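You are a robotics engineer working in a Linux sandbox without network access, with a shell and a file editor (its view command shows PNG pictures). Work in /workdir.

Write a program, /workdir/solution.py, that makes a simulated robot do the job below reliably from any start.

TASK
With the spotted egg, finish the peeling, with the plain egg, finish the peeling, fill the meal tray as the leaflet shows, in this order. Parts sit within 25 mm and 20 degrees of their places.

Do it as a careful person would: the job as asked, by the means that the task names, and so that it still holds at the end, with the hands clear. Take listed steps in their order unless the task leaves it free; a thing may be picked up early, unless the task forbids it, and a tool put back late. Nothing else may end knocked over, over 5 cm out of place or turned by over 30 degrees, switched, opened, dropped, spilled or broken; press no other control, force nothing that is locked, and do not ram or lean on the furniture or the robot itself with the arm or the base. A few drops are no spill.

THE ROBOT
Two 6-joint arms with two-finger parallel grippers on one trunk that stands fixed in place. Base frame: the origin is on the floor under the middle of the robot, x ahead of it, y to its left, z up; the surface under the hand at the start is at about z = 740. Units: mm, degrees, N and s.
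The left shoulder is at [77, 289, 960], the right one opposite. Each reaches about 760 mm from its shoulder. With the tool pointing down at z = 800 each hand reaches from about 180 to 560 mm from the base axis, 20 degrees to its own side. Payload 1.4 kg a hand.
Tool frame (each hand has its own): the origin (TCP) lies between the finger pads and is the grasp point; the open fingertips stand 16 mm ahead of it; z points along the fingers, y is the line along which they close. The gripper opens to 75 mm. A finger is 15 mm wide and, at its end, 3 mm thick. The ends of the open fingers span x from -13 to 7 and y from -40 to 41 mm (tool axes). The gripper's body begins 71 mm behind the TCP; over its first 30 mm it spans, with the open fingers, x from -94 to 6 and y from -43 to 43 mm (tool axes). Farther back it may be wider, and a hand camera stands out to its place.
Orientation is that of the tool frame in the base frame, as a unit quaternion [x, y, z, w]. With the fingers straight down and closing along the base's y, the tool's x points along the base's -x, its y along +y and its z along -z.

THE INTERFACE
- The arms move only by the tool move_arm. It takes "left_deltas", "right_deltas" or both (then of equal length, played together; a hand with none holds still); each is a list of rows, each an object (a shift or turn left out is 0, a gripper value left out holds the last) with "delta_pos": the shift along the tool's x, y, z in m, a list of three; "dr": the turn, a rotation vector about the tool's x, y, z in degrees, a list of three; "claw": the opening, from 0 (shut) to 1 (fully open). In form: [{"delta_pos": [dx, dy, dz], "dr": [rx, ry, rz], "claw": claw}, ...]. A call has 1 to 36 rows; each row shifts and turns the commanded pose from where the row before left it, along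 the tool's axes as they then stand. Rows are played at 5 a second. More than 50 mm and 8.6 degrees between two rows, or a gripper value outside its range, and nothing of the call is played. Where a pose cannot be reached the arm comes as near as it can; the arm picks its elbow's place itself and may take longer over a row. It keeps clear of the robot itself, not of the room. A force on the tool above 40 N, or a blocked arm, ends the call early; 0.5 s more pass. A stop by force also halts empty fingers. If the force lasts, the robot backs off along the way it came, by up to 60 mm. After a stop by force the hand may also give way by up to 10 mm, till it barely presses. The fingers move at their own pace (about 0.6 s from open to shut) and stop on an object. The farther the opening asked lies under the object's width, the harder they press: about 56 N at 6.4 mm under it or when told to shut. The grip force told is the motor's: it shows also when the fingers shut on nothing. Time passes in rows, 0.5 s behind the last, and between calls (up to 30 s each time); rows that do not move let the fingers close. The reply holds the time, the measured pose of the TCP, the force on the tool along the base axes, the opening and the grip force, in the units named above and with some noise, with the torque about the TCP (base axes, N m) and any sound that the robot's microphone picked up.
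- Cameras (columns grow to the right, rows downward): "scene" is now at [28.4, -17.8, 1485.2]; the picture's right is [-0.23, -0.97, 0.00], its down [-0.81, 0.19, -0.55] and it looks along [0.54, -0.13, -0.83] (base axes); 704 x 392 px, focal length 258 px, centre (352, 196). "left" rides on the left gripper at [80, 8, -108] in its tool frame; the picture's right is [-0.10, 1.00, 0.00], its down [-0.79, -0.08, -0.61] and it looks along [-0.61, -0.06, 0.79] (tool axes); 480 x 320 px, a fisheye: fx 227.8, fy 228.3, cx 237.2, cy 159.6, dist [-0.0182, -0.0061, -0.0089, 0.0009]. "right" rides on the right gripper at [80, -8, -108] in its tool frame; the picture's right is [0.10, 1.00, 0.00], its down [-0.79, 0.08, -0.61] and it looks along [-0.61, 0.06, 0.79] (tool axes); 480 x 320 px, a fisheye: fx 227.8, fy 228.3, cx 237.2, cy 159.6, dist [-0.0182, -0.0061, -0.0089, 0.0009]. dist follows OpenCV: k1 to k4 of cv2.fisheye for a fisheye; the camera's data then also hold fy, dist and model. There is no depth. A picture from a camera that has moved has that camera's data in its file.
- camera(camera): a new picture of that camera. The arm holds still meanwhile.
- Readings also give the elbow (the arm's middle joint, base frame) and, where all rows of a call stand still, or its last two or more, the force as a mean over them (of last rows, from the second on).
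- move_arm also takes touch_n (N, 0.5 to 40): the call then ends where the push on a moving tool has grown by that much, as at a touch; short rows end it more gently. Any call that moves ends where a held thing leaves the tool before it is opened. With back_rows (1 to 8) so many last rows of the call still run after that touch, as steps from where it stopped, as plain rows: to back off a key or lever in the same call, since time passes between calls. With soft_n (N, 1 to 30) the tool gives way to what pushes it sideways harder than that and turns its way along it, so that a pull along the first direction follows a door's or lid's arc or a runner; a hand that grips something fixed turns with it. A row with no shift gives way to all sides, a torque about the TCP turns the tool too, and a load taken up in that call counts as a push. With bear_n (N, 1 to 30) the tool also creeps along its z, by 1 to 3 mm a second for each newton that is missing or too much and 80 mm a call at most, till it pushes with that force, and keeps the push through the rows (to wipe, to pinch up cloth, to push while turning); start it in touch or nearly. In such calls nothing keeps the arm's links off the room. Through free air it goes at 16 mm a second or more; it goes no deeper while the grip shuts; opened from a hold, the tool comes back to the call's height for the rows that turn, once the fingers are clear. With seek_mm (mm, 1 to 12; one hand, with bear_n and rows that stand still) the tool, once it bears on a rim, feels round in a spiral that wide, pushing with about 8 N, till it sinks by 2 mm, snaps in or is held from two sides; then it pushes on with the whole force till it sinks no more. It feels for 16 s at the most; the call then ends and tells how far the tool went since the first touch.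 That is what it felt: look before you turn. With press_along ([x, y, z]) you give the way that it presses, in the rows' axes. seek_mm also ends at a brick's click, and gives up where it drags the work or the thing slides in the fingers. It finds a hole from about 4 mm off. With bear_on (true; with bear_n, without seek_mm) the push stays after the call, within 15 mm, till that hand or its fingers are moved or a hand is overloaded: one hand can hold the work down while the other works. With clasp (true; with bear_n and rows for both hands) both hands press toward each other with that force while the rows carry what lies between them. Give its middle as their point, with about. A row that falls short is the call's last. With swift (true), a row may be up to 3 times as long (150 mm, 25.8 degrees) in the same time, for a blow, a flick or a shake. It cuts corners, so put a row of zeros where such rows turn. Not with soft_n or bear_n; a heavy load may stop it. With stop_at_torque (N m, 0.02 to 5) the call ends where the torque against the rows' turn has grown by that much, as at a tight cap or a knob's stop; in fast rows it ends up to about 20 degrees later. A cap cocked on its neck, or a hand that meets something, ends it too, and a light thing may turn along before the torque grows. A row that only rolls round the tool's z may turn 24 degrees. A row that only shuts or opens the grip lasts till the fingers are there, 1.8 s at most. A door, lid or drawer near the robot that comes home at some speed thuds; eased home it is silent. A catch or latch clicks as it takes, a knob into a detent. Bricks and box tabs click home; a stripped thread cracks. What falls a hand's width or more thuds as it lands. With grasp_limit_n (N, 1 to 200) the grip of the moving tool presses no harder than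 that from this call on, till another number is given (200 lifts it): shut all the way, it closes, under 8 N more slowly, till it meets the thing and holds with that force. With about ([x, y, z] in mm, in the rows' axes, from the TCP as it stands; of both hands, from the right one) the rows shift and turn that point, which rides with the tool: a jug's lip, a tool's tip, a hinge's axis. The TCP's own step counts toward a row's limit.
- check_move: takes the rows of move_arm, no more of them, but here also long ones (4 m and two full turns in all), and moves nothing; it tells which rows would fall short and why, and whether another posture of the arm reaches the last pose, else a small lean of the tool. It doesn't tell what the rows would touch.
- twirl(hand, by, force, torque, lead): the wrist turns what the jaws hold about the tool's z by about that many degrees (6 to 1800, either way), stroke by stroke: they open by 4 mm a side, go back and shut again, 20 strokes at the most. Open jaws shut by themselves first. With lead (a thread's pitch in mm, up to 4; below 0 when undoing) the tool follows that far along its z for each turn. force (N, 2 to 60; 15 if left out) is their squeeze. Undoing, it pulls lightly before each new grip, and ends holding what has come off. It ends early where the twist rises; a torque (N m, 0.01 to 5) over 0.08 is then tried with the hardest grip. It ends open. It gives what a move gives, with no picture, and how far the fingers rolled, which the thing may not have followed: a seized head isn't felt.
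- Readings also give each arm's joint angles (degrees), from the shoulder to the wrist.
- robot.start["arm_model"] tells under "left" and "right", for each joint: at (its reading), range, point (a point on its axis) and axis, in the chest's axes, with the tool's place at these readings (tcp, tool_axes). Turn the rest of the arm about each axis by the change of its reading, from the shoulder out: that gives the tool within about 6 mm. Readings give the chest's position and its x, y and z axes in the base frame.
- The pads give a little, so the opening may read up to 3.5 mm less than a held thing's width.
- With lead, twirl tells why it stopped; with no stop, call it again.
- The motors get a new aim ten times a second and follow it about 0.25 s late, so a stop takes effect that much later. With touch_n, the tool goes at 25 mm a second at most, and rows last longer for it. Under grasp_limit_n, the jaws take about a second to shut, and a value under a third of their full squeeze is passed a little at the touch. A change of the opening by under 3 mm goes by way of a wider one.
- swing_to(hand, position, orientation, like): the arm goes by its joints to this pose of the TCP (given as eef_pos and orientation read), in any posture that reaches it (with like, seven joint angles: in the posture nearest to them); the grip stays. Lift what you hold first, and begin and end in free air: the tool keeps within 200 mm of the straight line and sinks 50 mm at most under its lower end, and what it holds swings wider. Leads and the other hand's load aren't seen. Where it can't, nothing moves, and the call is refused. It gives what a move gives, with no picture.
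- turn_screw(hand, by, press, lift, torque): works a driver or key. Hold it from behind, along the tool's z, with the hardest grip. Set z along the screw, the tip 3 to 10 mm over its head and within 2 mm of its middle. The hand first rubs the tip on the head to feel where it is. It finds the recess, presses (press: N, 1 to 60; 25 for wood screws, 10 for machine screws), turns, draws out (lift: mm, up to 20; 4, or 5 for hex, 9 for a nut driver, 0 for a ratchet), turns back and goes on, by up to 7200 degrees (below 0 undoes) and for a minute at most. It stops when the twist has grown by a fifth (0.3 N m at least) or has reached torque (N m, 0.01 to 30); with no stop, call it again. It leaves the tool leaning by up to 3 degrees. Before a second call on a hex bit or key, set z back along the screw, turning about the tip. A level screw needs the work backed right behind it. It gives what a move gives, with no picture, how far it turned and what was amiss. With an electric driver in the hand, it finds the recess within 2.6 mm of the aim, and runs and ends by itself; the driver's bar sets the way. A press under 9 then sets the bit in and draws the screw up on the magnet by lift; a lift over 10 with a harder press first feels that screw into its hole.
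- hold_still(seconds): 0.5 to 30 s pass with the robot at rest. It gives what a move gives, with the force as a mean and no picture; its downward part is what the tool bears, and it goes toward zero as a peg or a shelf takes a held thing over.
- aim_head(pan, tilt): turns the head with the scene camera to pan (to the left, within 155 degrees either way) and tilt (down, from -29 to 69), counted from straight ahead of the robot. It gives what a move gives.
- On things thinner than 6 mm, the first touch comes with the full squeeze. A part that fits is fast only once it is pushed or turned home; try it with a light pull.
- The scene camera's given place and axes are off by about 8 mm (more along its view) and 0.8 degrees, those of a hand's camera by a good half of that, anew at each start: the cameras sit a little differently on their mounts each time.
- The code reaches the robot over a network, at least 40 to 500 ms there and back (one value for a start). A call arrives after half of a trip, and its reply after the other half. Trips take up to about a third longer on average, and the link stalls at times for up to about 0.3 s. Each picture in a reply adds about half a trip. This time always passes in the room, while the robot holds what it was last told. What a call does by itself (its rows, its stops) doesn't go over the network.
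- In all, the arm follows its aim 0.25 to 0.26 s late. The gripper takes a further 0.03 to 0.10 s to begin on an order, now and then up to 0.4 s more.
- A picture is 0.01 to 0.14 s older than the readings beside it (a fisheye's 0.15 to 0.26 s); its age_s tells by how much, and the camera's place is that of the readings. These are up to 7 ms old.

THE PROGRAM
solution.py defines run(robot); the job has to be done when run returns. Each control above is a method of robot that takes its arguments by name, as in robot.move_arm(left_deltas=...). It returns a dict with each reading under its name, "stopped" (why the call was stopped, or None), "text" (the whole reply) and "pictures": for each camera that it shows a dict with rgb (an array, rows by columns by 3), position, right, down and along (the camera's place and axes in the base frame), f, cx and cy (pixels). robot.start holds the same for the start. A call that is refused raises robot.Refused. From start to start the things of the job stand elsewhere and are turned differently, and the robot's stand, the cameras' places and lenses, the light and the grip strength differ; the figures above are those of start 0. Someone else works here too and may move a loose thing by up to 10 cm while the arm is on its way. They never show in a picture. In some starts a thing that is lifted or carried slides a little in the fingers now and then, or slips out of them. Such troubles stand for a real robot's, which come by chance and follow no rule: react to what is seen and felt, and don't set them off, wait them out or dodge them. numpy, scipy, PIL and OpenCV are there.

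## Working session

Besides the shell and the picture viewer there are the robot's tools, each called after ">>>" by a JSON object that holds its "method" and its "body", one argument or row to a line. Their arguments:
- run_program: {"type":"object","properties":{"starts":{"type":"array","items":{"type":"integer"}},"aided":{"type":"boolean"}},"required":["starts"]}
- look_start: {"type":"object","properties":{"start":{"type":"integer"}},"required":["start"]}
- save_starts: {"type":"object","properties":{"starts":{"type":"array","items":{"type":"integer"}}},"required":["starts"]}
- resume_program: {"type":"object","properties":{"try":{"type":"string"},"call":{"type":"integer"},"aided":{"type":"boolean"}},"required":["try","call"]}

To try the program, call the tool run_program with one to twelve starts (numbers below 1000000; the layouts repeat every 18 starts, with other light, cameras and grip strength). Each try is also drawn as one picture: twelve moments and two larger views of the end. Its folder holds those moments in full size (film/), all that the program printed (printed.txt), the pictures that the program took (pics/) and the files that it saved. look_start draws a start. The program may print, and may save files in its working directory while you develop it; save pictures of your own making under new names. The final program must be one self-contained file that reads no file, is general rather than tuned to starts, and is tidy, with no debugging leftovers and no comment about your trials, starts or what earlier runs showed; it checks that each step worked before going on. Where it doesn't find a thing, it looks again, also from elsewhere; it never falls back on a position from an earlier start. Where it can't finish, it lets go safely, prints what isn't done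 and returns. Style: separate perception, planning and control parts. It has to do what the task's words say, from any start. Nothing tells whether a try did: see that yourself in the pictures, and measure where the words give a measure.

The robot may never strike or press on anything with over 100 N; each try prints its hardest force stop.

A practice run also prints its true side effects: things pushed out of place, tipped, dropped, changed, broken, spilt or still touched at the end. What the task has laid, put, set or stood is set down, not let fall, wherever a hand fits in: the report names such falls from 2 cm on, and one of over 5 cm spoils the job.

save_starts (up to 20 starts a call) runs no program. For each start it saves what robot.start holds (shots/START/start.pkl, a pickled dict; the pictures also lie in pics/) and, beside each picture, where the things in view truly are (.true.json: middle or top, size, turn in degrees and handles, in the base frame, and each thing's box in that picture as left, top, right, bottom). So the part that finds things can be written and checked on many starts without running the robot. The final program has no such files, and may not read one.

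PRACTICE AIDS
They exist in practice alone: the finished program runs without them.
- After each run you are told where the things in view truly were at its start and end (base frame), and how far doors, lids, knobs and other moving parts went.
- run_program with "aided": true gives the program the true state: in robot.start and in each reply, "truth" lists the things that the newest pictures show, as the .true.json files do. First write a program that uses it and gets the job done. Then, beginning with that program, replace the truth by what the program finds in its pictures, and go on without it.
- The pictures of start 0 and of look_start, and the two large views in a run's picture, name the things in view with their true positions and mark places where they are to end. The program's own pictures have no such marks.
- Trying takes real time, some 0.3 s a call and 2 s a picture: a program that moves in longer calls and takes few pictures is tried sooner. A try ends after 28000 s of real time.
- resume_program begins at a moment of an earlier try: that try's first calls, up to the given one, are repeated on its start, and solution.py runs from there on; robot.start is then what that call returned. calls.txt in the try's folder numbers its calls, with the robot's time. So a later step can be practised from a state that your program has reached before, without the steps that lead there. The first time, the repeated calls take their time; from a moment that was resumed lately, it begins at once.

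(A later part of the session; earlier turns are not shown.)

View /workdir/tmp/a.png

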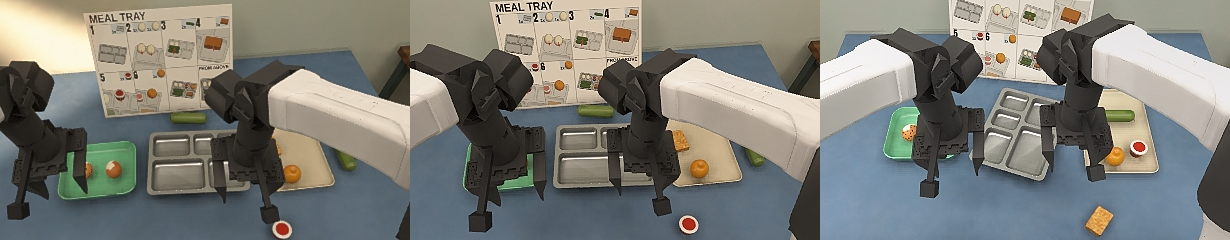

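```bash
cd /workdir; ls; wc -l src/*; cat build.sh; cat src/a_geometry.py
```

```text
build.sh
dev
pics
runs
shots
solution.py
src
start0
tmp
   334 src/a_geometry.py
   658 src/b_perception.py
   599 src/c_planning.py
   204 src/d_control.py
   469 src/e_job.py
  2264 total
#!/bin/sh
# build.sh [extra files]: the parts in src/ joined into solution.py
cd /workdir && python - "$@" <<'PY'
import glob,sys
parts=[open(f).read().strip('\n') for f in sorted(glob.glob('src/[a-e]_*.py'))+sys.argv[1:]]
s='\n\n\n'.join(parts)+'\n'; compile(s,'solution.py','exec'); open('solution.py','w').write(s); print(len(s.split('\n')),'lines')
PY
"""Peel two eggs in their dish, then fill the meal tray as its leaflet shows.

Units are mm, degrees, N and s. A pose is a 4 x 4 matrix in the base frame;
most functions also take stacks of poses.
"""
from contextlib import suppress
from copy import copy
from dataclasses import dataclass, replace
from functools import cached_property

import cv2
import numpy as np
from scipy.ndimage import map_coordinates
from scipy.optimize import least_squares, linear_sum_assignment
from scipy.spatial.transform import Rotation

# ======================================================================
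# Geometry
# ======================================================================

X, Y, Z = np.eye(3)


def turn(axis, degrees):
    """Pose that turns about an axis through the origin."""
    vector = np.asarray(degrees, float)[..., None] * axis
    T = np.zeros(vector.shape[:-1] + (4, 4))
    R = Rotation.from_rotvec(vector.reshape(-1, 3), degrees=True).as_matrix()
    T[..., :3, :3] = R.reshape(vector.shape[:-1] + (3, 3))
    T[..., 3, 3] = 1
    return T


def shift(offset):
    """Pose that only shifts."""
    offset = np.asarray(offset, float)
    T = np.tile(np.eye(4), offset.shape[:-1] + (1, 1))
    T[..., :3, 3] = offset
    return T


def at(T):
    """Position of a pose."""
    return T[..., :3, 3]


def attitude(T):
    """The pose without its position."""
    return shift(-at(T)) @ T


def inverse(T):
    return np.linalg.inv(T)


def transform(T, points):
    return points @ np.swapaxes(T[..., :3, :3], -1, -2) + at(T)[..., None, :]


def nudged(T, step):
    """The pose shifted by step[:3] and turned about its own origin by step[3:] (base axes)."""
    return shift(at(T) + step[..., :3]) @ turn(step[..., 3:], 1.0) @ attitude(T)


def step_between(A, B):
    """The step for which nudged(A, step) is B."""
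    rotation = Rotation.from_matrix(B[:3, :3] @ A[:3, :3].T).as_rotvec(degrees=True)
    return np.r_[at(B) - at(A), rotation]


def angle_between(A, B):
    return np.degrees(np.arccos(np.clip((np.sum(A[..., :3, :3] * B[..., :3, :3], (-1, -2)) - 1) / 2, -1, 1)))


def yaw_of(T):
    return np.degrees(np.arctan2(T[..., 1, 0], T[..., 0, 0]))


def level(position, yaw):
    """Pose of a thing that lies level."""
    return shift(position) @ turn(Z, yaw)


def levelled(T):
    """The pose without its slant."""
    return level(at(T), yaw_of(T))


def wrap(angle, period=360.0):
    return (angle + period / 2) % period - period / 2


def norm(vectors):
    return np.linalg.norm(vectors, axis=-1)


def unit(vectors):
    return vectors / (norm(vectors)[..., None] + 1e-9)


def dot(a, b):
    return np.sum(a * b, axis=-1)


def ramp(value, zero, one):
    return np.clip((value - zero) / (one - zero), 0, 1)


def combinations(*values):
    """All combinations of the values, as one flat array for each."""
    return [grid.ravel() for grid in np.meshgrid(*values, indexing='ij')]


def tool_attitude(closing, lean=0.0, tilt=0.0):
    """Fingers down and closing along the yaw `closing`; `lean` tips the hand about that
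    line toward its camera, and `tilt` takes that line out of the level."""
    return turn(Z, np.asarray(closing) - 90) @ turn(X, tilt) @ turn(Y, 180 - np.asarray(lean))


def ground_grid(middle, reach, cell):
    """Points on a level grid about `middle`; rows run along x and columns along y."""
    xs, ys = (np.arange(-int(r / cell), int(r / cell) + 1) * cell for r in np.broadcast_to(reach, 2))
    return middle + np.stack(np.meshgrid(xs, ys, [0], indexing='ij'), -1)[:, :, 0]


# ---------------------------------------------------------------- the arms

SIDE = {'left': 1, 'right': -1}
UPPER_ARM, FOREARM, WRIST_LINK, SHOULDER_OFFSET = 264.0, 252.24, 74.0, 20.0
FOREARM_KINK = 13.76
WRIST_IN_TOOL = np.array([-44.0, 0.0, -166.3])
JOINT_LIMITS = np.array([[-140, 140], [-88, 118], [2, 175], [-88, 88], [-88, 88], [-118, 118]], float)
FULL_OPENING = 75.0
FINGERTIP = 16.0


def arm_base(hand):
    return np.array([60.0, 300.0 * SIDE[hand], 960.0])


def azimuth(hand, position):
    offset = position - arm_base(hand)
    return np.degrees(np.arctan2(offset[..., 1], offset[..., 0]))


def joints(hand, T):
    """Joint angles for a tool pose, and the length that the stretched arm would have to spare."""
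    wrist = transform(T, WRIST_IN_TOOL[None])[..., 0, :] - arm_base(hand)
    swing = np.arctan2(wrist[..., 1], wrist[..., 0])
    out = np.stack([np.cos(swing), np.sin(swing), 0 * swing], -1)
    x, z = T[..., :3, 0], T[..., :3, 2]
    pitch = np.arctan2(dot(z, out), -z[..., 2])
    r = dot(wrist, out) - WRIST_LINK * np.sin(pitch) - SHOULDER_OFFSET
    h = wrist[..., 2] + WRIST_LINK * np.cos(pitch)
    d = np.hypot(r, h)

    def corner(a, b, opposite):
        return np.degrees(np.arccos(np.clip((a * a + b * b - opposite ** 2) / (2 * a * b), -1, 1)))

    shoulder = np.degrees(np.arctan2(r, h)) - corner(UPPER_ARM, d, FOREARM)
    elbow = 180 - corner(UPPER_ARM, FOREARM, d) + FOREARM_KINK
    sideways = np.arcsin(np.clip(dot(z, np.cross(Z, out)), -1, 1))
    unrolled = -np.cos(pitch)[..., None] * out - np.sin(pitch)[..., None] * Z
    roll = np.arctan2(dot(x, np.cross(z, unrolled)), dot(x, unrolled))
    q = np.stack([np.degrees(swing), shoulder, elbow, 180 - np.degrees(pitch) - shoulder - elbow,
                  np.degrees(sideways), np.degrees(roll)], -1)
    return q, UPPER_ARM + FOREARM - d


def reach_margin(hand, T):
    """How far a tool pose lies inside the arm's reach: the least of mm and degrees to spare."""
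    q, spare = joints(hand, T)
    return np.minimum(spare, np.minimum(q - JOINT_LIMITS[:, 0], JOINT_LIMITS[:, 1] - q).min(-1))


# ---------------------------------------------------------------- the things

TABLE_Z = 740.0


def rounded_rectangle(length, width, radius, z):
    angle = np.radians(np.repeat([0, 90, 180, 270], 7) + np.tile(np.linspace(0, 90, 7), 4))
    corners = np.repeat([[1, 1], [-1, 1], [-1, -1], [1, -1]], 7, 0) * [length / 2 - radius, width / 2 - radius]
    return np.c_[corners + radius * np.c_[np.cos(angle), np.sin(angle)], np.full(len(angle), z)]


def revolved(xs, radii):
    """Points on a body that is round about its x axis."""
    angle = np.radians(np.arange(0, 360, 12))
    return np.vstack([np.c_[np.full(len(angle), x), r * np.cos(angle), r * np.sin(angle)]
                      for x, r in zip(xs, radii)])


def ovoid(size, taper=0.0):
    angle = np.radians(np.linspace(4, 176, 21))
    return revolved(np.cos(angle), np.sin(angle) * (1 - taper * np.cos(angle))) * np.array(size) / 2


@dataclass(frozen=True, eq=False)
class Kind:
    """A sort of thing. Its frame is at its middle, with x along its length."""
    name: str
    size: tuple
    corner: float           # radius of its corners, seen from above
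    edge: float             # radius of its upper and lower edges
    period: float           # turn about the vertical after which it looks the same; 0 if round
    outline: np.ndarray     # points whose silhouette has the kind's colour

    @property
    def half(self):
        return np.array(self.size, float) / 2


EGG_TAPER = 0.12
EGG = Kind('egg', (56.5, 44, 44), 22, 22, 360, ovoid((56, 43.4, 43.4), EGG_TAPER))
ROLL = Kind('roll', (118, 37, 35), 17.5, 17.5, 180,
            revolved([-58, -56, -52, -47, -41, 41, 47, 52, 56, 58], [7, 11, 15, 17.2, 18, 18, 17.2, 15, 11, 7]) * [1, 0.98, 1.05])
TEMPEH = Kind('tempeh', (68, 44, 19), 4, 2, 180,
              np.vstack([rounded_rectangle(69 - cut, 45 - cut, 6, z)
                         for cut, z in ((4, -9.5), (0, -7), (0, 6), (4, 8.5))]))
TUB = Kind('tub', (48, 48, 29), 24, 1, 0, rounded_rectangle(33.4, 33.4, 16.7, 15))
TANGERINE = Kind('tangerine', (52, 52, 46), 26, 23, 0, ovoid((54, 54, 54)))
DISH = Kind('dish', (210, 180, 30), 36, 0, 180,
            np.vstack([rounded_rectangle(210, 180, 36, 15), rounded_rectangle(186, 156, 25, -15)]))
PLATTER = Kind('platter', (200, 300, 14), 22, 0, 180, rounded_rectangle(200, 300, 22, 7))
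TRAY = Kind('tray', (280, 216, 26), 18, 0, 360, rounded_rectangle(280, 216, 18, 13))

# The hollows of each vessel: floor thickness, how far the walls slope in, corner radius,
# and for each hollow its middle x, middle y, length and width at the rim.
HOLLOWS = {DISH: (3.0, 12.0, 33.0, [(0, 0, 204, 174)]),
           PLATTER: (4.0, 4.0, 19.0, [(0, 0, 194, 294)]),
           TRAY: (1.5, 4.0, 15.0, [(-73.4, 55.7, 110.2, 80.5), (22.5, 55.7, 62.4, 80.5), (95.8, 55.7, 66.3, 80.5),
                                   (-54.4, -45.7, 148.2, 101.7), (78.8, -45.7, 99.7, 101.7)])}

# A grid just above the dish's floor (its own frame), on which loose shell is mapped.
FLOOR_CELL = 2.0
DISH_FLOOR = ground_grid((HOLLOWS[DISH][0] + 3 - DISH.half[2]) * Z, DISH.half[:2] - 12, FLOOR_CELL)

# The leaflet's frame is at the middle of its lower edge, with x pointing behind it.
LEAFLET_WIDTH, LEAFLET_LENGTH, LEAFLET_LEAN = 420.0, 297.0, 27.0

# What the leaflet shows, in its order: thing, kind, x, y and yaw in the tray's frame.
MEAL = (('spotted egg', EGG, -98.0, 55.7, 90.0), ('plain egg', EGG, -48.8, 55.7, 90.0),
        ('first roll', ROLL, -54.4, -22.7, 0.0), ('second roll', ROLL, -54.4, -68.7, 0.0),
        ('tempeh', TEMPEH, 78.8, -45.7, 0.0), ('tub', TUB, 22.5, 55.7, 0.0),
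        ('tangerine', TANGERINE, 95.8, 55.7, 0.0))

# An egg's x points to its pointed end and its z to the patch that is already peeled.
# The shell that is left is in four pieces: opposite the patch, on the blunt end, and on both flanks.
UNDERSIDE, CAP, FLANKS = 'underside', 'blunt end', 'flanks'

# The edge of that shell: degrees round from the patch, and degrees from the pointed end.
SHELL_EDGE = np.array([[-180, 52], [-92, 43], [-55, 48], [-42, 58], [-30, 72], [-38, 103], [-20, 113], [-4, 121],
                       [18, 106], [35, 102], [38, 64], [78, 53], [180, 52]], float)


def on_egg(around, from_tip):
    """Points on an egg (its own frame) and its normals there."""
    around, from_tip = np.radians(around), np.radians(from_tip)
    sphere = np.stack([np.cos(from_tip), np.sin(from_tip) * np.sin(around), np.sin(from_tip) * np.cos(around)], -1)
    return sphere * EGG.half * (1 - EGG_TAPER * sphere[:, :1] * [0, 1, 1]), unit(sphere / EGG.half)


def is_bare(points):
    """Which points on an egg (its own frame) had no shell to begin with."""
    around = np.degrees(np.arctan2(points[:, 1], points[:, 2]))
    from_tip = np.degrees(np.arccos(np.clip(points[:, 0] / EGG.half[0], -1, 1)))
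    return from_tip < np.interp(around, np.sort(SHELL_EDGE[:, 0]), SHELL_EDGE[:, 1])


def prism_distance(points, half, corner, edge=0.0):
    """Signed distance to a box with rounded upright corners and rounded upper and lower edges."""
    dx, dy = abs(points[..., 0]) - half[0] + corner, abs(points[..., 1]) - half[1] + corner
    side = np.hypot(dx.clip(0), dy.clip(0)) + np.minimum(np.maximum(dx, dy), 0) - corner + edge
    dz = abs(points[..., 2]) - half[2] + edge
    return np.hypot(side.clip(0), dz.clip(0)) + np.minimum(np.maximum(side, dz), 0) - edge


def hollow_distance(kind, points, floor=True):
    """Signed distance to the free space inside a vessel (its own frame), which is open upward."""
    thickness, slope, corner, hollows = HOLLOWS[kind]
    inset = slope * ramp(points[..., 2], kind.half[2], thickness - kind.half[2])
    middle_z = thickness - kind.half[2] + 500 if floor else 0
    return np.min([prism_distance(points - [x, y, middle_z], (length / 2 - inset, width / 2 - inset, 500), corner - inset)
                   for x, y, length, width in hollows], 0)


@dataclass(eq=False)
class Thing:
    name: str
    kind: Kind
    pose: np.ndarray = None

    def distance(self, points, floor=True):
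        """Signed distance from points to the thing's surface; of a vessel, with or without its floor."""
        local = transform(inverse(self.pose), points)
        outside = prism_distance(local, self.kind.half, self.kind.corner, self.kind.edge)
        if self.kind in HOLLOWS:
            near = outside < 40
            outside[near] = np.maximum(outside[near], -hollow_distance(self.kind, local[near], floor))
        return outside

    def covers(self, position, margin=0.0):
        """Whether a position lies over or under the thing."""
        local = transform(inverse(self.pose), position[None])[0] * [1, 1, 0]
        return prism_distance(local, (*self.kind.half[:2], 500), self.kind.corner) < margin


class Table:
    """What stands on the table, as last seen."""

    def __init__(self):
        self.dish, self.tray, self.platter = (Thing(kind.name, kind) for kind in (DISH, TRAY, PLATTER))
        self.foods = [Thing(name, kind) for name, kind, *_ in MEAL]
        self.everything = [self.dish, self.tray, self.platter, *self.foods]
        self.leaflet = None
        self.litter = np.zeros(DISH_FLOOR.shape[:2])    # 1 where loose shell was last seen on the dish's floor

    @property
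    def vessels(self):
        return [vessel for vessel in (self.dish, self.tray, self.platter) if vessel.pose is not None]

    @property
    def things(self):
        return [thing for thing in self.everything if thing.pose is not None]

    @property
    def eggs(self):
        return [food for food in self.foods if food.kind is EGG]

    def at_rest(self, kind, position):
        """The position with the height that a thing of this kind has when it lies there."""
        floors = [HOLLOWS[v.kind][0] for v in self.vessels if kind not in HOLLOWS and v.covers(position)]
        return np.r_[position[:2], TABLE_Z + max(floors, default=0) + kind.half[2]]
```

```bash
cd /workdir; cat src/b_perception.py
```

```text
# ======================================================================
# Perception
# ======================================================================

TABLE_TINT = np.array([-0.20, 0.21])    # log(red / green), log(blue / green) where steel is neutral
WORK_AREA = np.array([[200.0, -680.0], [920.0, 520.0]])
SEARCH_REACH = 130.0                    # how far from its last place a hand's camera looks for a thing


def camera_pose(picture):
    u, _, vt = np.linalg.svd(np.array([picture['right'], picture['down'], picture['along']], float).T)
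    T = shift(picture['position'])
    T[:3, :3] = u @ vt
    return T


def sample(image, pixels):
    """Values of an image at pixel places; zero outside it."""
    return map_coordinates(np.asarray(image, np.float32), [pixels[..., 1], pixels[..., 0]], order=1, cval=0)


class View:
    """One picture with its camera's model and its colours."""

    def __init__(self, picture, pose, tint=TABLE_TINT):
        self.rgb = np.asarray(picture['rgb'])[..., :3]
        self.pose = pose
        self.focal = np.array([picture['f'], picture.get('fy', picture['f'])], float)
        self.centre = np.array([picture['cx'], picture['cy']], float)
        self.fisheye = np.array(picture['dist'], float) if picture.get('model') == 'fisheye' else None
        smooth = cv2.GaussianBlur(self.rgb.astype(np.float32), (0, 0), 0.6)
        self.brightness = smooth.max(-1)
        self.log_brightness = np.log(self.brightness + 6)
        logs = np.log(smooth + 6)
        ratios = logs[..., [0, 2]] - logs[..., [1]]
        self.tint = self._table_tint(ratios, tint)
        self.red, self.blue = np.moveaxis(ratios - self.tint + TABLE_TINT, -1, 0)
        black = (self.brightness < 12) | ((self.brightness < 50) & (np.hypot(self.red, self.blue) < 0.14))
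        self.seen = cv2.dilate(black.astype(np.uint8), np.ones((3, 3))) == 0

    def _table_tint(self, ratios, fallback):
        """The table's colour in this picture, which gives the white balance."""
        rows, columns = (grid.astype(int) for grid in combinations(*(np.arange(0, n, 4) for n in ratios.shape[:2])))
        pixels = np.c_[columns, rows]
        ground = self.on_plane(pixels, TABLE_Z)[:, :2]
        usable = ((ground > WORK_AREA[0]) & (ground < WORK_AREA[1])).all(1) & (self.brightness[rows, columns] > 40)
        colours = ratios[rows, columns][usable]
        blueness = colours[:, 1] - colours[:, 0]
        blueness[colours[:, 1] < -0.04] = 0
        if np.sum(blueness > 0.18) < 120:
            return fallback
        return np.median(colours[blueness > np.percentile(blueness[blueness > 0.18], 80) - 0.06], 0)

    def moved(self, change):
        """The same picture with its camera's pose changed."""
        other = copy(self)
        other.pose = change @ self.pose
        return other

    def _distort(self, angle):
        return 1 + np.polyval(np.r_[self.fisheye[::-1], 0], angle ** 2)

    def project(self, points):
        local = (points - at(self.pose)) @ self.pose[:3, :3]
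        if self.fisheye is None:
            return local[..., :2] / np.maximum(local[..., 2:], 1e-3) * self.focal + self.centre
        angle = np.minimum(np.arctan2(norm(local[..., :2]), local[..., 2]), 1.5)
        return unit(local[..., :2]) * (angle * self._distort(angle))[..., None] * self.focal + self.centre

    def rays(self, pixels):
        plane = (pixels - self.centre) / self.focal
        if self.fisheye is None:
            local = unit(np.concatenate([plane, np.ones_like(plane[..., :1])], -1))
        else:
            angle = norm(plane)
            for _ in range(6):
                angle = norm(plane) / self._distort(angle)
            local = np.concatenate([unit(plane) * np.sin(angle)[..., None], np.cos(angle)[..., None]], -1)
        return local @ self.pose[:3, :3].T

    def along_to_plane(self, directions, z):
        return at(self.pose) + directions * (z - at(self.pose)[2]) / np.minimum(directions[..., 2:], -1e-3)

    def on_plane(self, pixels, z):
        return self.along_to_plane(self.rays(pixels), z)

    def hide(self, points, margin=2):
        """Mark what lies behind a convex body as not seen."""
        mask = np.zeros(self.seen.shape, np.uint8)
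        cv2.fillPoly(mask, [np.round(self.project(silhouette(self, points)[0])).astype(np.int32)], 1)
        self.seen = self.seen & (cv2.dilate(mask, np.ones((2 * margin + 1,) * 2)) == 0)

    @cached_property
    def orange(self):
        """Egg shell, tempeh and tangerine, with spots and glints filled in."""
        orange = (ramp(self.red - self.blue, 0.2, 0.55) * ramp(self.red, 0.02, 0.16)
                  * ramp(self.red + self.blue, 0.5, 0.3))
        return cv2.morphologyEx(orange, cv2.MORPH_CLOSE, np.ones((3, 3))) if self.fisheye is not None else orange

    @cached_property
    def pale(self):
        """Egg white, the inside of loose shell, steel and paper."""
        return ramp(self.red, -0.3, -0.08) * ramp(self.blue, 0.14, 0.06) * (1 - self.orange)

    def colour_of(self, kind):
        """How well each pixel's colour suits a kind, from 0 to 1."""
        red, blue = self.red, self.blue
        if kind is TRAY:
            return ramp(np.hypot(red, blue), 0.27, 0.05)
        if kind is PLATTER:
            return ramp(np.hypot(red - 0.07, blue + 0.13), 0.27, 0.05)
        if kind is DISH:
            return ramp(red + blue, -0.05, -0.45) * ramp(red - blue, 0.2, 0.05)
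        if kind is ROLL:
            return ramp(red + blue, -0.08, -0.5) * ramp(red, 0.14, 0.02) * ramp(red - blue, -0.05, 0.15)
        if kind is TUB:
            return ramp(red + blue, 0.08, 0.7)
        if kind is EGG:
            return self.orange + 0.5 * self.pale
        return self.orange


# ---------------------------------------------------------------- outlines

def silhouette(view, points, spacing=3.0):
    """Evenly spaced points on the silhouette of a convex body, and its direction there."""
    offsets = points - at(view.pose)
    ahead = unit(unit(offsets).mean(0))
    across = unit(np.cross(ahead, np.eye(3)[np.argmin(abs(ahead))]))
    flat = np.c_[offsets @ across, offsets @ np.cross(ahead, across)] / np.maximum(offsets @ ahead, 1.0)[:, None]
    hull = cv2.convexHull((flat * 1000).astype(np.float32), returnPoints=False)[:, 0]
    return along_loop(points[hull], spacing)


def along_loop(corners, spacing):
    loop = np.vstack([corners, corners[:1]])
    run = np.r_[0, np.cumsum(norm(np.diff(loop, axis=0)))]
    stations = np.linspace(0, run[-1], max(24, int(run[-1] / spacing)), endpoint=False)

    def point(where):
        return np.stack([np.interp(where % run[-1], run, column) for column in loop.T], -1)

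    return point(stations), unit(point(stations + 1.5) - point(stations - 1.5))


def image_normals(view, points, directions, inside):
    """Pixels of points on an edge, and the unit normals there that lead away from `inside`."""
    pixels = view.project(points)
    tangents = unit(view.project(points + directions) - pixels)
    normals = np.c_[tangents[:, 1], -tangents[:, 0]]
    away = pixels - view.project(points + 2 * unit(inside - points))
    return pixels, normals * np.where(dot(normals, away) < 0, -1, 1)[:, None]


def find_steps(image, seen, pixels, normals, reach, least, either_way=False):
    """Along each normal, the place where the image falls most steeply; and which places count."""
    offsets = np.arange(-reach - 2.5, reach + 2.6, 0.5)
    line = pixels[:, None] + normals[:, None] * offsets[:, None]
    kernel = np.array([1, 2, 2, 2, 0, -2, -2, -2, -1]) / 7
    window = np.lib.stride_tricks.sliding_window_view
    fall = window(sample(image, line), len(kernel), axis=1) @ kernel
    fall = abs(fall) if either_way else fall
    fall[~window(sample(seen, line) > 0.99, len(kernel), axis=1).all(-1)] = np.nan
    offsets = offsets[4:-4]
    peak = np.nan_to_num(fall * (1 - 0.3 * (offsets / reach) ** 2)).argmax(1).clip(1, len(offsets) - 2)
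    before, top, after = (fall[np.arange(len(pixels)), peak + k] for k in (-1, 0, 1))
    found = (top > least) & (top > 0.95 * before) & (top > 0.95 * after)
    fine = np.nan_to_num(0.25 * (before - after) / np.minimum(before - 2 * top + after, -1e-6)).clip(-0.5, 0.5)
    return pixels + normals * (offsets[peak] + fine)[:, None], found


def tray_seams(pose):
    """Points, directions and middles of the edges of the tray's compartments."""
    _, _, corner, hollows = HOLLOWS[TRAY]
    for x, y, length, width in hollows:
        loop = transform(pose, rounded_rectangle(length, width, corner, TRAY.half[2]) + [x, y, 0])
        yield (*along_loop(loop, 8.0), loop.mean(0))


def in_sight(view, pixels, normals):
    return np.minimum(sample(view.seen, pixels - 3 * normals), sample(view.seen, pixels + 3 * normals)) > 0.99


def outline_edges(view, kind, pose, reach):
    """Points on a thing's outline, the picture's edges near them, the normals there,
    which edges were found, and how surely each should show."""
    body = transform(pose, kind.outline)
    points, directions = silhouette(view, body, max(2.5, kind.size[0] / 55))
    pixels, normals = image_normals(view, points, directions, body.mean(0))
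    visible = in_sight(view, pixels, normals)
    if kind is not EGG:
        edges, found = find_steps(view.colour_of(kind), view.seen, pixels, normals, reach, 0.15)
        return points, edges, normals, found, visible
    edges, found = find_steps(view.orange, view.seen, pixels, normals, reach, 0.3)
    bare = is_bare(transform(inverse(pose), points))
    white_edges, white_found = find_steps(view.red, view.seen, pixels, normals, min(reach, 3), 0.1)
    edges[bare], found[bare] = white_edges[bare], white_found[bare]
    return points, edges, normals, found, visible * np.where(bare & ~found, 0.3, 1)


def inner_edges(view, kind, pose, reach):
    """Like outline_edges, for the edges within the outline: the tray's seams and the edge of an egg's shell."""
    if kind is TRAY and reach <= 4:
        for points, directions, middle in tray_seams(pose):
            pixels, normals = image_normals(view, points, directions, middle)
            edges, found = find_steps(view.log_brightness, view.seen, pixels, normals, reach, 0.06, True)
            yield points[found], edges[found], normals[found]
    if kind is EGG:
        corners = SHELL_EDGE * [0.7, 1]
        run = np.r_[0, np.cumsum(norm(np.diff(corners, axis=0)))]
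        around, from_tip = (np.interp(np.arange(0, run[-1], 6), run, column) for column in SHELL_EDGE.T)
        points, outward = on_egg(around, from_tip)
        points, outward = transform(pose, points), transform(attitude(pose), outward)
        directions = unit(np.gradient(points, axis=0))
        pixels, normals = image_normals(view, points, directions, points + np.cross(outward, directions))
        edges, found = find_steps(view.orange, view.seen, pixels, normals, reach, 0.3, True)
        found &= dot(outward, unit(at(view.pose) - points)) > 0.45
        yield points[found], edges[found], normals[found]


@dataclass
class Fit:
    pose: np.ndarray
    agreeing: float     # share of the visible outline that lies on an edge
    visible: float      # share of the outline that is visible


def fit_outline(view, kind, guess, spread, reaches=(7, 4, 2.5, 2)):
    """Move a guessed pose until the kind's outline lies on the picture's edges.
    `spread` holds the likely errors of the guess: three shifts and three turns."""
    step = np.zeros(6)
    firmness = np.diag(1 / np.square(spread, dtype=float))
    for reach in reaches:
        pose = nudged(guess, step)
        points, edges, normals, found, visible = outline_edges(view, kind, pose, reach)
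        parts = [(points[found], edges[found], normals[found]), *inner_edges(view, kind, pose, reach)]
        points, edges, normals = (np.vstack(column) for column in zip(*parts))
        local = transform(inverse(pose), points)
        softness = max(0.6, reach / 4)
        for _ in range(5):
            trials = nudged(guess, step + np.vstack([np.zeros(6), 0.05 * np.eye(6)]))
            misses = dot(view.project(transform(trials, local)) - edges, normals)
            slopes = (misses[1:] - misses[0]) / 0.05
            weighted = slopes * min(0.4, 12 / (len(points) + 1)) / (softness ** 2 + misses[0] ** 2)
            step = step - np.linalg.solve(weighted @ slopes.T + firmness, weighted @ misses[0] + firmness @ step)
    agreeing = np.sum(abs(misses[0, :found.sum()]) < 1 + view.focal[0] / norm(at(guess) - at(view.pose)))
    return Fit(nudged(guess, step), min(1.0, agreeing / max(visible.sum(), 1)), visible.mean())


# ---------------------------------------------------------------- searching

def footprint(view, body, grid):
    """Mask of the grid points that a convex body covers in the picture."""
    cell = grid[1, 0, 0] - grid[0, 0, 0]
    shadow = (view.along_to_plane(unit(body - at(view.pose)), grid[0, 0, 2]) - grid[0, 0])[:, 1::-1] / cell
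    mask = np.zeros(grid.shape[:2], np.uint8)
    cv2.fillConvexPoly(mask, cv2.convexHull(np.round(shadow.clip(-999, 999) * 16).astype(np.int32)), 1, shift=4)
    return mask


def correlate(image, template):
    return cv2.filter2D(image.astype(np.float32), -1, template.astype(np.float32), borderType=cv2.BORDER_CONSTANT)


def behind_leaflet(view, leaflet, points):
    """Which points the leaflet, with its printed foods, hides from the camera."""
    face = inverse(leaflet @ turn(Y, LEAFLET_LEAN))
    points, camera = transform(face, points), at(face @ view.pose)
    share = camera[0] / np.minimum(camera[0] - points[..., :1], -1e-6)
    crossing = camera + share * (points - camera)
    return (points[..., 0] > 0) & (abs(crossing[..., 1]) < LEAFLET_WIDTH / 2 + 10) & (crossing[..., 2] < LEAFLET_LENGTH + 10)


def search(view, kind, middle, reach, leaflet=None, most=4):
    """Level poses within `reach` of `middle` whose silhouette has the kind's colour, best first."""
    cell = (5.0 if kind in HOLLOWS else 2.5) * (1 if view.fisheye is not None else 1.3)
    radius = 1.25 * np.hypot(*kind.half[:2]) + 18
    grid = ground_grid(middle, np.add(reach, radius), cell)
    pixels = view.project(grid)
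    seen = sample(view.seen, pixels)
    if leaflet is not None:
        seen *= ~behind_leaflet(view, leaflet, grid)
    colour = sample(view.colour_of(kind), pixels) * seen
    patch = ground_grid(middle, radius, cell)
    yaws = np.arange(0, min(kind.period, 180), {ROLL: 10, TEMPEH: 15, EGG: 30}.get(kind, 6)) if kind.period else [0]
    scores = []
    for yaw in yaws:
        inside = footprint(view, transform(level(middle, yaw), kind.outline), patch)
        ring = cv2.dilate(inside, np.ones((7, 7))) - cv2.dilate(inside, np.ones((3, 3)))
        scores.append(correlate(2 * colour - seen, inside / inside.sum())
                      - 0.7 * correlate(ramp(colour, 0.5, 1), ring / ring.sum()))
    best = np.where((abs(grid - middle)[..., :2] <= reach).all(-1), np.max(scores, 0), -1)
    hits = []
    while len(hits) < most and best.max() > 0.05:
< truncated lines 296-395 >
...aN if too little of it shows."""
    size = int(4.5 * view.focal[0] / norm(at(pose) - at(view.pose))) * 2 + 1
    red = np.log(cv2.GaussianBlur(view.rgb[..., 0].astype(np.float32), (0, 0), 0.6) + 6)
    dips = np.minimum(np.log(cv2.medianBlur(view.rgb[..., 0].copy(), size + 4) + 6.0) - red,
                      cv2.morphologyEx(red, cv2.MORPH_BLACKHAT, cv2.getStructuringElement(cv2.MORPH_ELLIPSE, (size, size))))
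    pixels, facing = egg_pixels(view, pose @ turn(X, np.arange(-6, 7, 3)))
    brown = (facing * sample(view.seen, pixels) > 0.6) & ~EGG_BARE & (sample(view.orange, pixels) > 0.5)
    return np.mean(sample(dips, pixels)[brown] > 0.2) if brown.sum() > 60 else np.nan


def note_litter(view, table):
    """Update the map of loose shell wherever the picture shows the dish's floor."""
    view = copy(view)
    for egg in table.eggs:
        view.hide(transform(egg.pose, 1.12 * EGG.outline))
    points = transform(table.dish.pose, DISH_FLOOR)
    pixels = view.project(points)
    at_rim = view.along_to_plane(unit(points - at(view.pose)), TABLE_Z + DISH.size[2])
    visible = (sample(view.seen, pixels) > 0.99) & (hollow_distance(DISH, transform(inverse(table.dish.pose), at_rim)) < -5)
    shell = (visible * (sample(view.red > -0.25, pixels) > 0.9)).astype(np.uint8)
    table.litter = np.where(visible, cv2.morphologyEx(shell, cv2.MORPH_OPEN, np.ones((3, 3))), table.litter)


def litter_at(table, points, radius):
    """Area (mm²) of the loose shell within a radius of each point, seen from above."""
    disc = norm(ground_grid(np.zeros(3), radius, FLOOR_CELL)) <= radius
    cells = (transform(inverse(table.dish.pose), points) - DISH_FLOOR[0, 0]) / FLOOR_CELL
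    return sample(correlate(table.litter, disc), cells[..., 1::-1]) * FLOOR_CELL ** 2


# ---------------------------------------------------------------- the hand in its own camera

# Corners of an open finger's silhouette near its tip (tool frame): apex, inner edge, outer edge.
FINGER_EDGES = np.array([[10.7, 36.25, 20.0], [-11.0, 37.0, 4.0], [5.0, 46.9, -11.1]])


def mount_error(view, tool):
    """The step (base axes) from the camera's given pose to its true one, judged by where the
    open fingers appear; None if they can't be made out."""
    share = np.linspace(0.33, 1, 12)[:, None]
    lines = [(apex + share * (end - apex), np.tile(unit(end - apex), (12, 1)), apex + share * (other - apex))
             for apex, inner, outer in (transform(tool, FINGER_EDGES * [1, side, 1]) for side in (1, -1))
             for end, other in ((inner, outer), (outer, inner))]
    points, directions, inside = (np.vstack(column) for column in zip(*lines))
    normals = image_normals(view, points, directions, inside)[1]
    darkness = -np.log(view.brightness + 10)
    shifts = np.stack(combinations(*[np.arange(-15, 15.1, 1.5)] * 2, np.arange(-24, 24.1, 4)), -1)
    shifts = shifts @ view.pose[:3, :3].T
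    pixels = view.project(points - shifts[:, None])
    contrast = sample(darkness, pixels - 1.5 * normals) - sample(darkness, pixels + 2 * normals)
    step = np.r_[shifts[contrast.clip(-0.3, 0.3).sum(1).argmax()], 0, 0, 0]

    def finger_pixels(trial):
        return view.project(transform(view.pose @ inverse(nudged(view.pose, trial)), points))

    for reach in (2.5, 1.5):
        edges, found = find_steps(-view.brightness, np.ones_like(darkness), finger_pixels(step), normals, reach, 4)
        fit = least_squares(lambda trial: np.r_[dot(finger_pixels(trial) - edges, normals)[found], trial[3:] / 0.4],
                            step, loss='cauchy', f_scale=0.5)
        step = fit.x
    return step if np.sum(abs(fit.fun[:-3]) < 0.6) > 0.7 * len(points) else None


def hide_hand(view, tool, opening):
    """Mark what the hand's own fingers and body cover."""
    finger = np.array([[8, -0.8, 17], [8, 3, 17], [-8, -0.5, 12], [-70, 0, -36], [8, 0, -60], [8, 30, -52],
                       [8, 33, -62]]) + opening / 2 * Y
    for side in (1, -1):
        view.hide(transform(tool, finger * [1, side, 1]))
    view.hide(transform(tool, np.stack(combinations([-94, 9], [-46, 46], [-110, -57]), -1)))


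# ---------------------------------------------------------------- keeping track of the table

def share_in_view(view, thing):
    return sample(view.seen, view.project(silhouette(view, transform(thing.pose, thing.kind.outline))[0])).mean()


def is_plausible(view, kind, fit, trust=0.0):
    """Whether a fit has the kind's outline and colour. With `trust`, from 0 to 1, less of the outline will do."""
    middle = kind.outline.mean(0)
    shrunk = transform(fit.pose, middle + (kind.outline - middle) * (0.93 if kind in HOLLOWS else 0.6))
    pixels = view.project(silhouette(view, shrunk)[0])
    seen = sample(view.seen, pixels)
    coloured = dot(sample(view.colour_of(kind), pixels), seen) > 0.5 * seen.sum()
    return (coloured and fit.visible > 0.3 and fit.agreeing > (0.5 if kind is EGG else 0.62) - 0.19 * trust
            and (kind is not EGG or egg_match(view, fit.pose) > 0.08))


def turned_like(pose, kind, earlier):
    """Of a level pose and the same turned half round, the one nearer to an earlier pose."""
    flip = earlier is not None and kind.period > 0 and dot(pose[:3, 0], earlier[:3, 0]) < 0
    return pose @ turn(Z, 180) if flip else pose


def fit_close_up(view, table, thing, guess, doubt):
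    """Fit of a thing in a hand's picture, from a guess; `doubt` is that of the view's height and tilt."""
    kind = thing.kind
    if kind is EGG:
        return fit_egg(view, table.at_rest(kind, at(guess)), thing.pose, (5, 5, doubt[0], 4, 4, 10))
    guess = level(table.at_rest(kind, at(guess)), yaw_of(turned_like(guess, kind, thing.pose)))
    tilt = doubt[1] if kind in HOLLOWS else 0.1
    return fit_outline(view, kind, guess, (15, 15, doubt[0], tilt, tilt, 8 if kind.period else 0.1),
                       (20, 12, 7, 4, 2.5, 2) if kind in HOLLOWS else (12, 7, 4, 2.5, 2))


def find_close_up(view, table, thing, doubt, reach):
    """Fit of a thing where it last was or, failing that, within reach of there; None if there is none."""
    def acceptable(fit):
        taken = any(other is not thing and other.pose is not None and thing.kind not in HOLLOWS
                    and other.distance(at(fit.pose)[None])[0] < 0 for other in table.foods)
        trust = ramp(norm(at(fit.pose) - at(thing.pose)), 25, 12) * (thing.kind not in HOLLOWS)
        return is_plausible(view, thing.kind, fit, trust) and not taken

    def quality(fit):
        turned = abs(wrap(yaw_of(fit.pose) - yaw_of(thing.pose), thing.kind.period or 1))
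        strayed = norm(at(fit.pose) - at(thing.pose))
        return fit.agreeing + 0.5 * fit.visible - 0.15 * ramp(turned, 15, 80) - 0.15 * ramp(strayed, 15, 100)

    fits = list(filter(acceptable, [fit_close_up(view, table, thing, thing.pose, doubt)]))
    if reach and not (fits and fits[0].agreeing > (0.7 if thing.kind is EGG else 0.8)):
        hits = search(view, thing.kind, at(thing.pose), reach, table.leaflet, 1 if thing.kind in HOLLOWS else 3)
        guesses = [pose for _, pose in hits]
        if thing.kind in HOLLOWS:
            guesses += [shift(at(pose)) @ attitude(thing.pose) for pose in guesses]
        fits += filter(acceptable, (fit_close_up(view, table, thing, pose, doubt) for pose in guesses))
    return max(fits, key=quality, default=None)


def levelling_step(table, thing, pose, tool):
    """The rise and the tilt of the tool that would show a thing, seen at `pose`, level and at rest."""
    position = table.at_rest(thing.kind, at(pose))
    level_pose = level(position, yaw_of(pose)) if thing.kind in HOLLOWS else shift(position) @ attitude(pose)
    return step_between(tool, level_pose @ inverse(pose) @ tool) * [0, 0, 1, 1, 1, 0]


def note_pose(table, thing, pose):
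    """Note where a thing has been seen to rest; what lies in a vessel goes along with it."""
    before, position = thing.pose, table.at_rest(thing.kind, at(pose))
    inside = [food for food in table.foods if thing in table.vessels and food.pose is not None and thing.covers(at(food.pose))]
    thing.pose = shift(position) @ attitude(pose) if thing.kind is EGG else level(position, yaw_of(pose))
    for food in inside:
        food.pose = thing.pose @ inverse(before) @ food.pose


def push_back_leaflet(table, food):
    """Correct the leaflet's rough pose where a food, seen from close up, would lie under its edge."""
    if table.leaflet is not None:
        local = transform(inverse(table.leaflet) @ food.pose, food.kind.outline)
        table.leaflet = table.leaflet @ shift(np.max(local[abs(local[:, 1]) < LEAFLET_WIDTH / 2 - 30, 0] + 8, initial=0).clip(max=25) * X)


def fit_held(view, thing, tool):
    """Pose of a thing between the fingers, where it may have slid or swung; None if it can't be made out."""
    view = view.moved(inverse(tool))
    swing = 12 if thing.kind.period else 3
    fit = fit_outline(view, thing.kind, inverse(tool) @ thing.pose, (1.0, 0.7, 4, 3, swing, 4), (12, 7, 4, 2.5, 2))
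    return tool @ fit.pose if is_plausible(view, thing.kind, fit) else None


def hide_food(view, food):
    size = 2 * food.kind.half
    body = food.kind.outline if food.kind is not TUB else np.vstack(
        [rounded_rectangle(*size[:2], food.kind.corner, z) for z in (-size[2] / 2, size[2] / 2)])
    view.hide(transform(food.pose, body))


def gap_to(thing, position):
    """How far a position lies beside a thing, seen from above."""
    local = transform(inverse(levelled(thing.pose)), position[None])[0] * [1, 1, 0]
    return prism_distance(local, (*thing.kind.half[:2], 500), thing.kind.corner)


def without_neighbours(view, table, thing):
    """The view with the other foods near a food marked as hidden."""
    view = copy(view)
    for other in table.foods if thing.kind not in HOLLOWS else []:
        if other is not thing and other.pose is not None and norm(at(other.pose) - at(thing.pose)) < 2 * SEARCH_REACH:
            hide_food(view, other)
    return view


def inspect(view, table, tool, doubt, wanted=(), held=None):
    """Update the things near the hand from a picture of its camera, searching widely for the wanted ones.
    Returns the things shown and the error found in the tool's height and tilt."""
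    def near(things, limit, share):
        close = [thing for thing in things if thing.pose is not None and thing is not held and
                 (thing in wanted or gap_to(thing, at(tool)) < limit and share_in_view(view, thing) > share)]
        return sorted(close, key=lambda thing: (thing not in wanted, gap_to(thing, at(tool))))

    shown, corrected, gauge = [], tool, None
    for thing in near(table.vessels, 110, 0.35) + near(table.foods, 140, 0.65):
        gauged = gauge is not None and gap_to(gauge, at(thing.pose)) < 45
        fit = find_close_up(without_neighbours(view, table, thing), table, thing, (0.3, 0.3) if gauged else doubt,
                            SEARCH_REACH if thing in wanted else 40)
        if fit is None:
            continue
        if gauge is None or thing in wanted[:1] and not gauged:
            change = nudged(corrected, levelling_step(table, thing, fit.pose, corrected)) @ inverse(corrected)
            view, fit.pose, corrected, gauge = view.moved(change), change @ fit.pose, change @ corrected, thing
        note_pose(table, thing, fit.pose)
        if thing.kind not in HOLLOWS:
            push_back_leaflet(table, thing)
        shown.append(thing)
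    if all(egg in shown for egg in table.eggs):
        tell_eggs_apart(view, table)
    if table.dish in shown:
        note_litter(view, table)
    return shown, step_between(tool, corrected)


def tell_eggs_apart(view, table):
    """Give the eggs, both in view, each other's pose if the plain one has the more spots."""
    spotted, plain = table.eggs
    if spottiness(view, plain.pose) > spottiness(view, spotted.pose) + 0.025:
        spotted.pose, plain.pose = plain.pose, spotted.pose


def colour_misfit(view, kind, pose):
    """How far the colour at a pose lies from that of the kind, for the kinds that are all orange."""
    typical = {EGG: -0.48, TEMPEH: -0.63, TANGERINE: -0.9}
    pixels = view.project(transform(pose, 0.5 * kind.outline))
    return abs(np.median(sample(view.blue, pixels)) - typical[kind]) if kind in typical else 0.0


def find_alike(view, table, things, ruled_out):
    """Rough poses for things of one colour anywhere on the table, as far as they can be seen."""
    middle, reach = WORK_AREA.mean(0), np.ptp(WORK_AREA, axis=0) / 2
    places, costs = [], {}
    for kind in dict.fromkeys(thing.kind for thing in things):
        for score, pose in search(view, kind, np.r_[middle, TABLE_Z + kind.half[2]], reach, table.leaflet, len(things) + 2):
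            position = view.on_plane(view.project(at(pose)), table.at_rest(kind, at(pose))[2])
            fit = fit_outline(view, kind, shift(position) @ attitude(pose), (8, 8, 0.1, 0.1, 0.1, 8), (4, 2.5, 2))
            if score + fit.agreeing < 0.9 or any(norm(position - other) < 36 for other in ruled_out):
                continue
            place = next((k for k, other in enumerate(places) if norm(other - position) < 36), len(places))
            if place == len(places):
                places.append(position)
            costs[kind, place] = (colour_misfit(view, kind, fit.pose) - score - 0.5 * fit.agreeing, fit.pose)
    matrix = np.full((len(things), len(places) + len(things)), 0.5)
    for row, thing in enumerate(things):
        expected = table.dish.pose if thing.pose is None and thing.kind is EGG else thing.pose
        for place, position in enumerate(places):
            strayed = 0.5 if expected is None else ramp(norm((position - at(expected))[:2]), 0, 200)
            matrix[row, place] = costs.get((thing.kind, place), [9])[0] + 0.8 * strayed
    return {things[row]: costs[things[row].kind, place][1]
            for row, place in zip(*linear_sum_assignment(matrix)) if place < len(places)}


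def survey(view, table, wanted, ruled_out=()):
    """Find the wanted things in a wide view of the table, though not at the positions ruled out,
    and return those that it shows. A pose known from close up is kept unless the thing has clearly moved."""
    if table.leaflet is None:
        table.leaflet = find_leaflet(view)
    shown = []
    for group in ([table.dish], [table.tray], [table.platter], *([food for food in table.foods if food.kind in kinds]
                  for kinds in ((ROLL,), (TUB,), (EGG, TEMPEH, TANGERINE)))):
        poses = find_alike(view, table, group, ruled_out) if set(group) & set(wanted) else {}
        for thing in (thing for thing in poses if thing in wanted):
            shown.append(thing)
            pose = tray_direction(view, poses[thing]) if thing.pose is None and thing.kind is TRAY else poses[thing]
            if thing.pose is None or norm((at(pose) - at(thing.pose))[:2]) > 35:
                note_pose(table, thing, turned_like(pose, thing.kind, thing.pose))
    return shown
```

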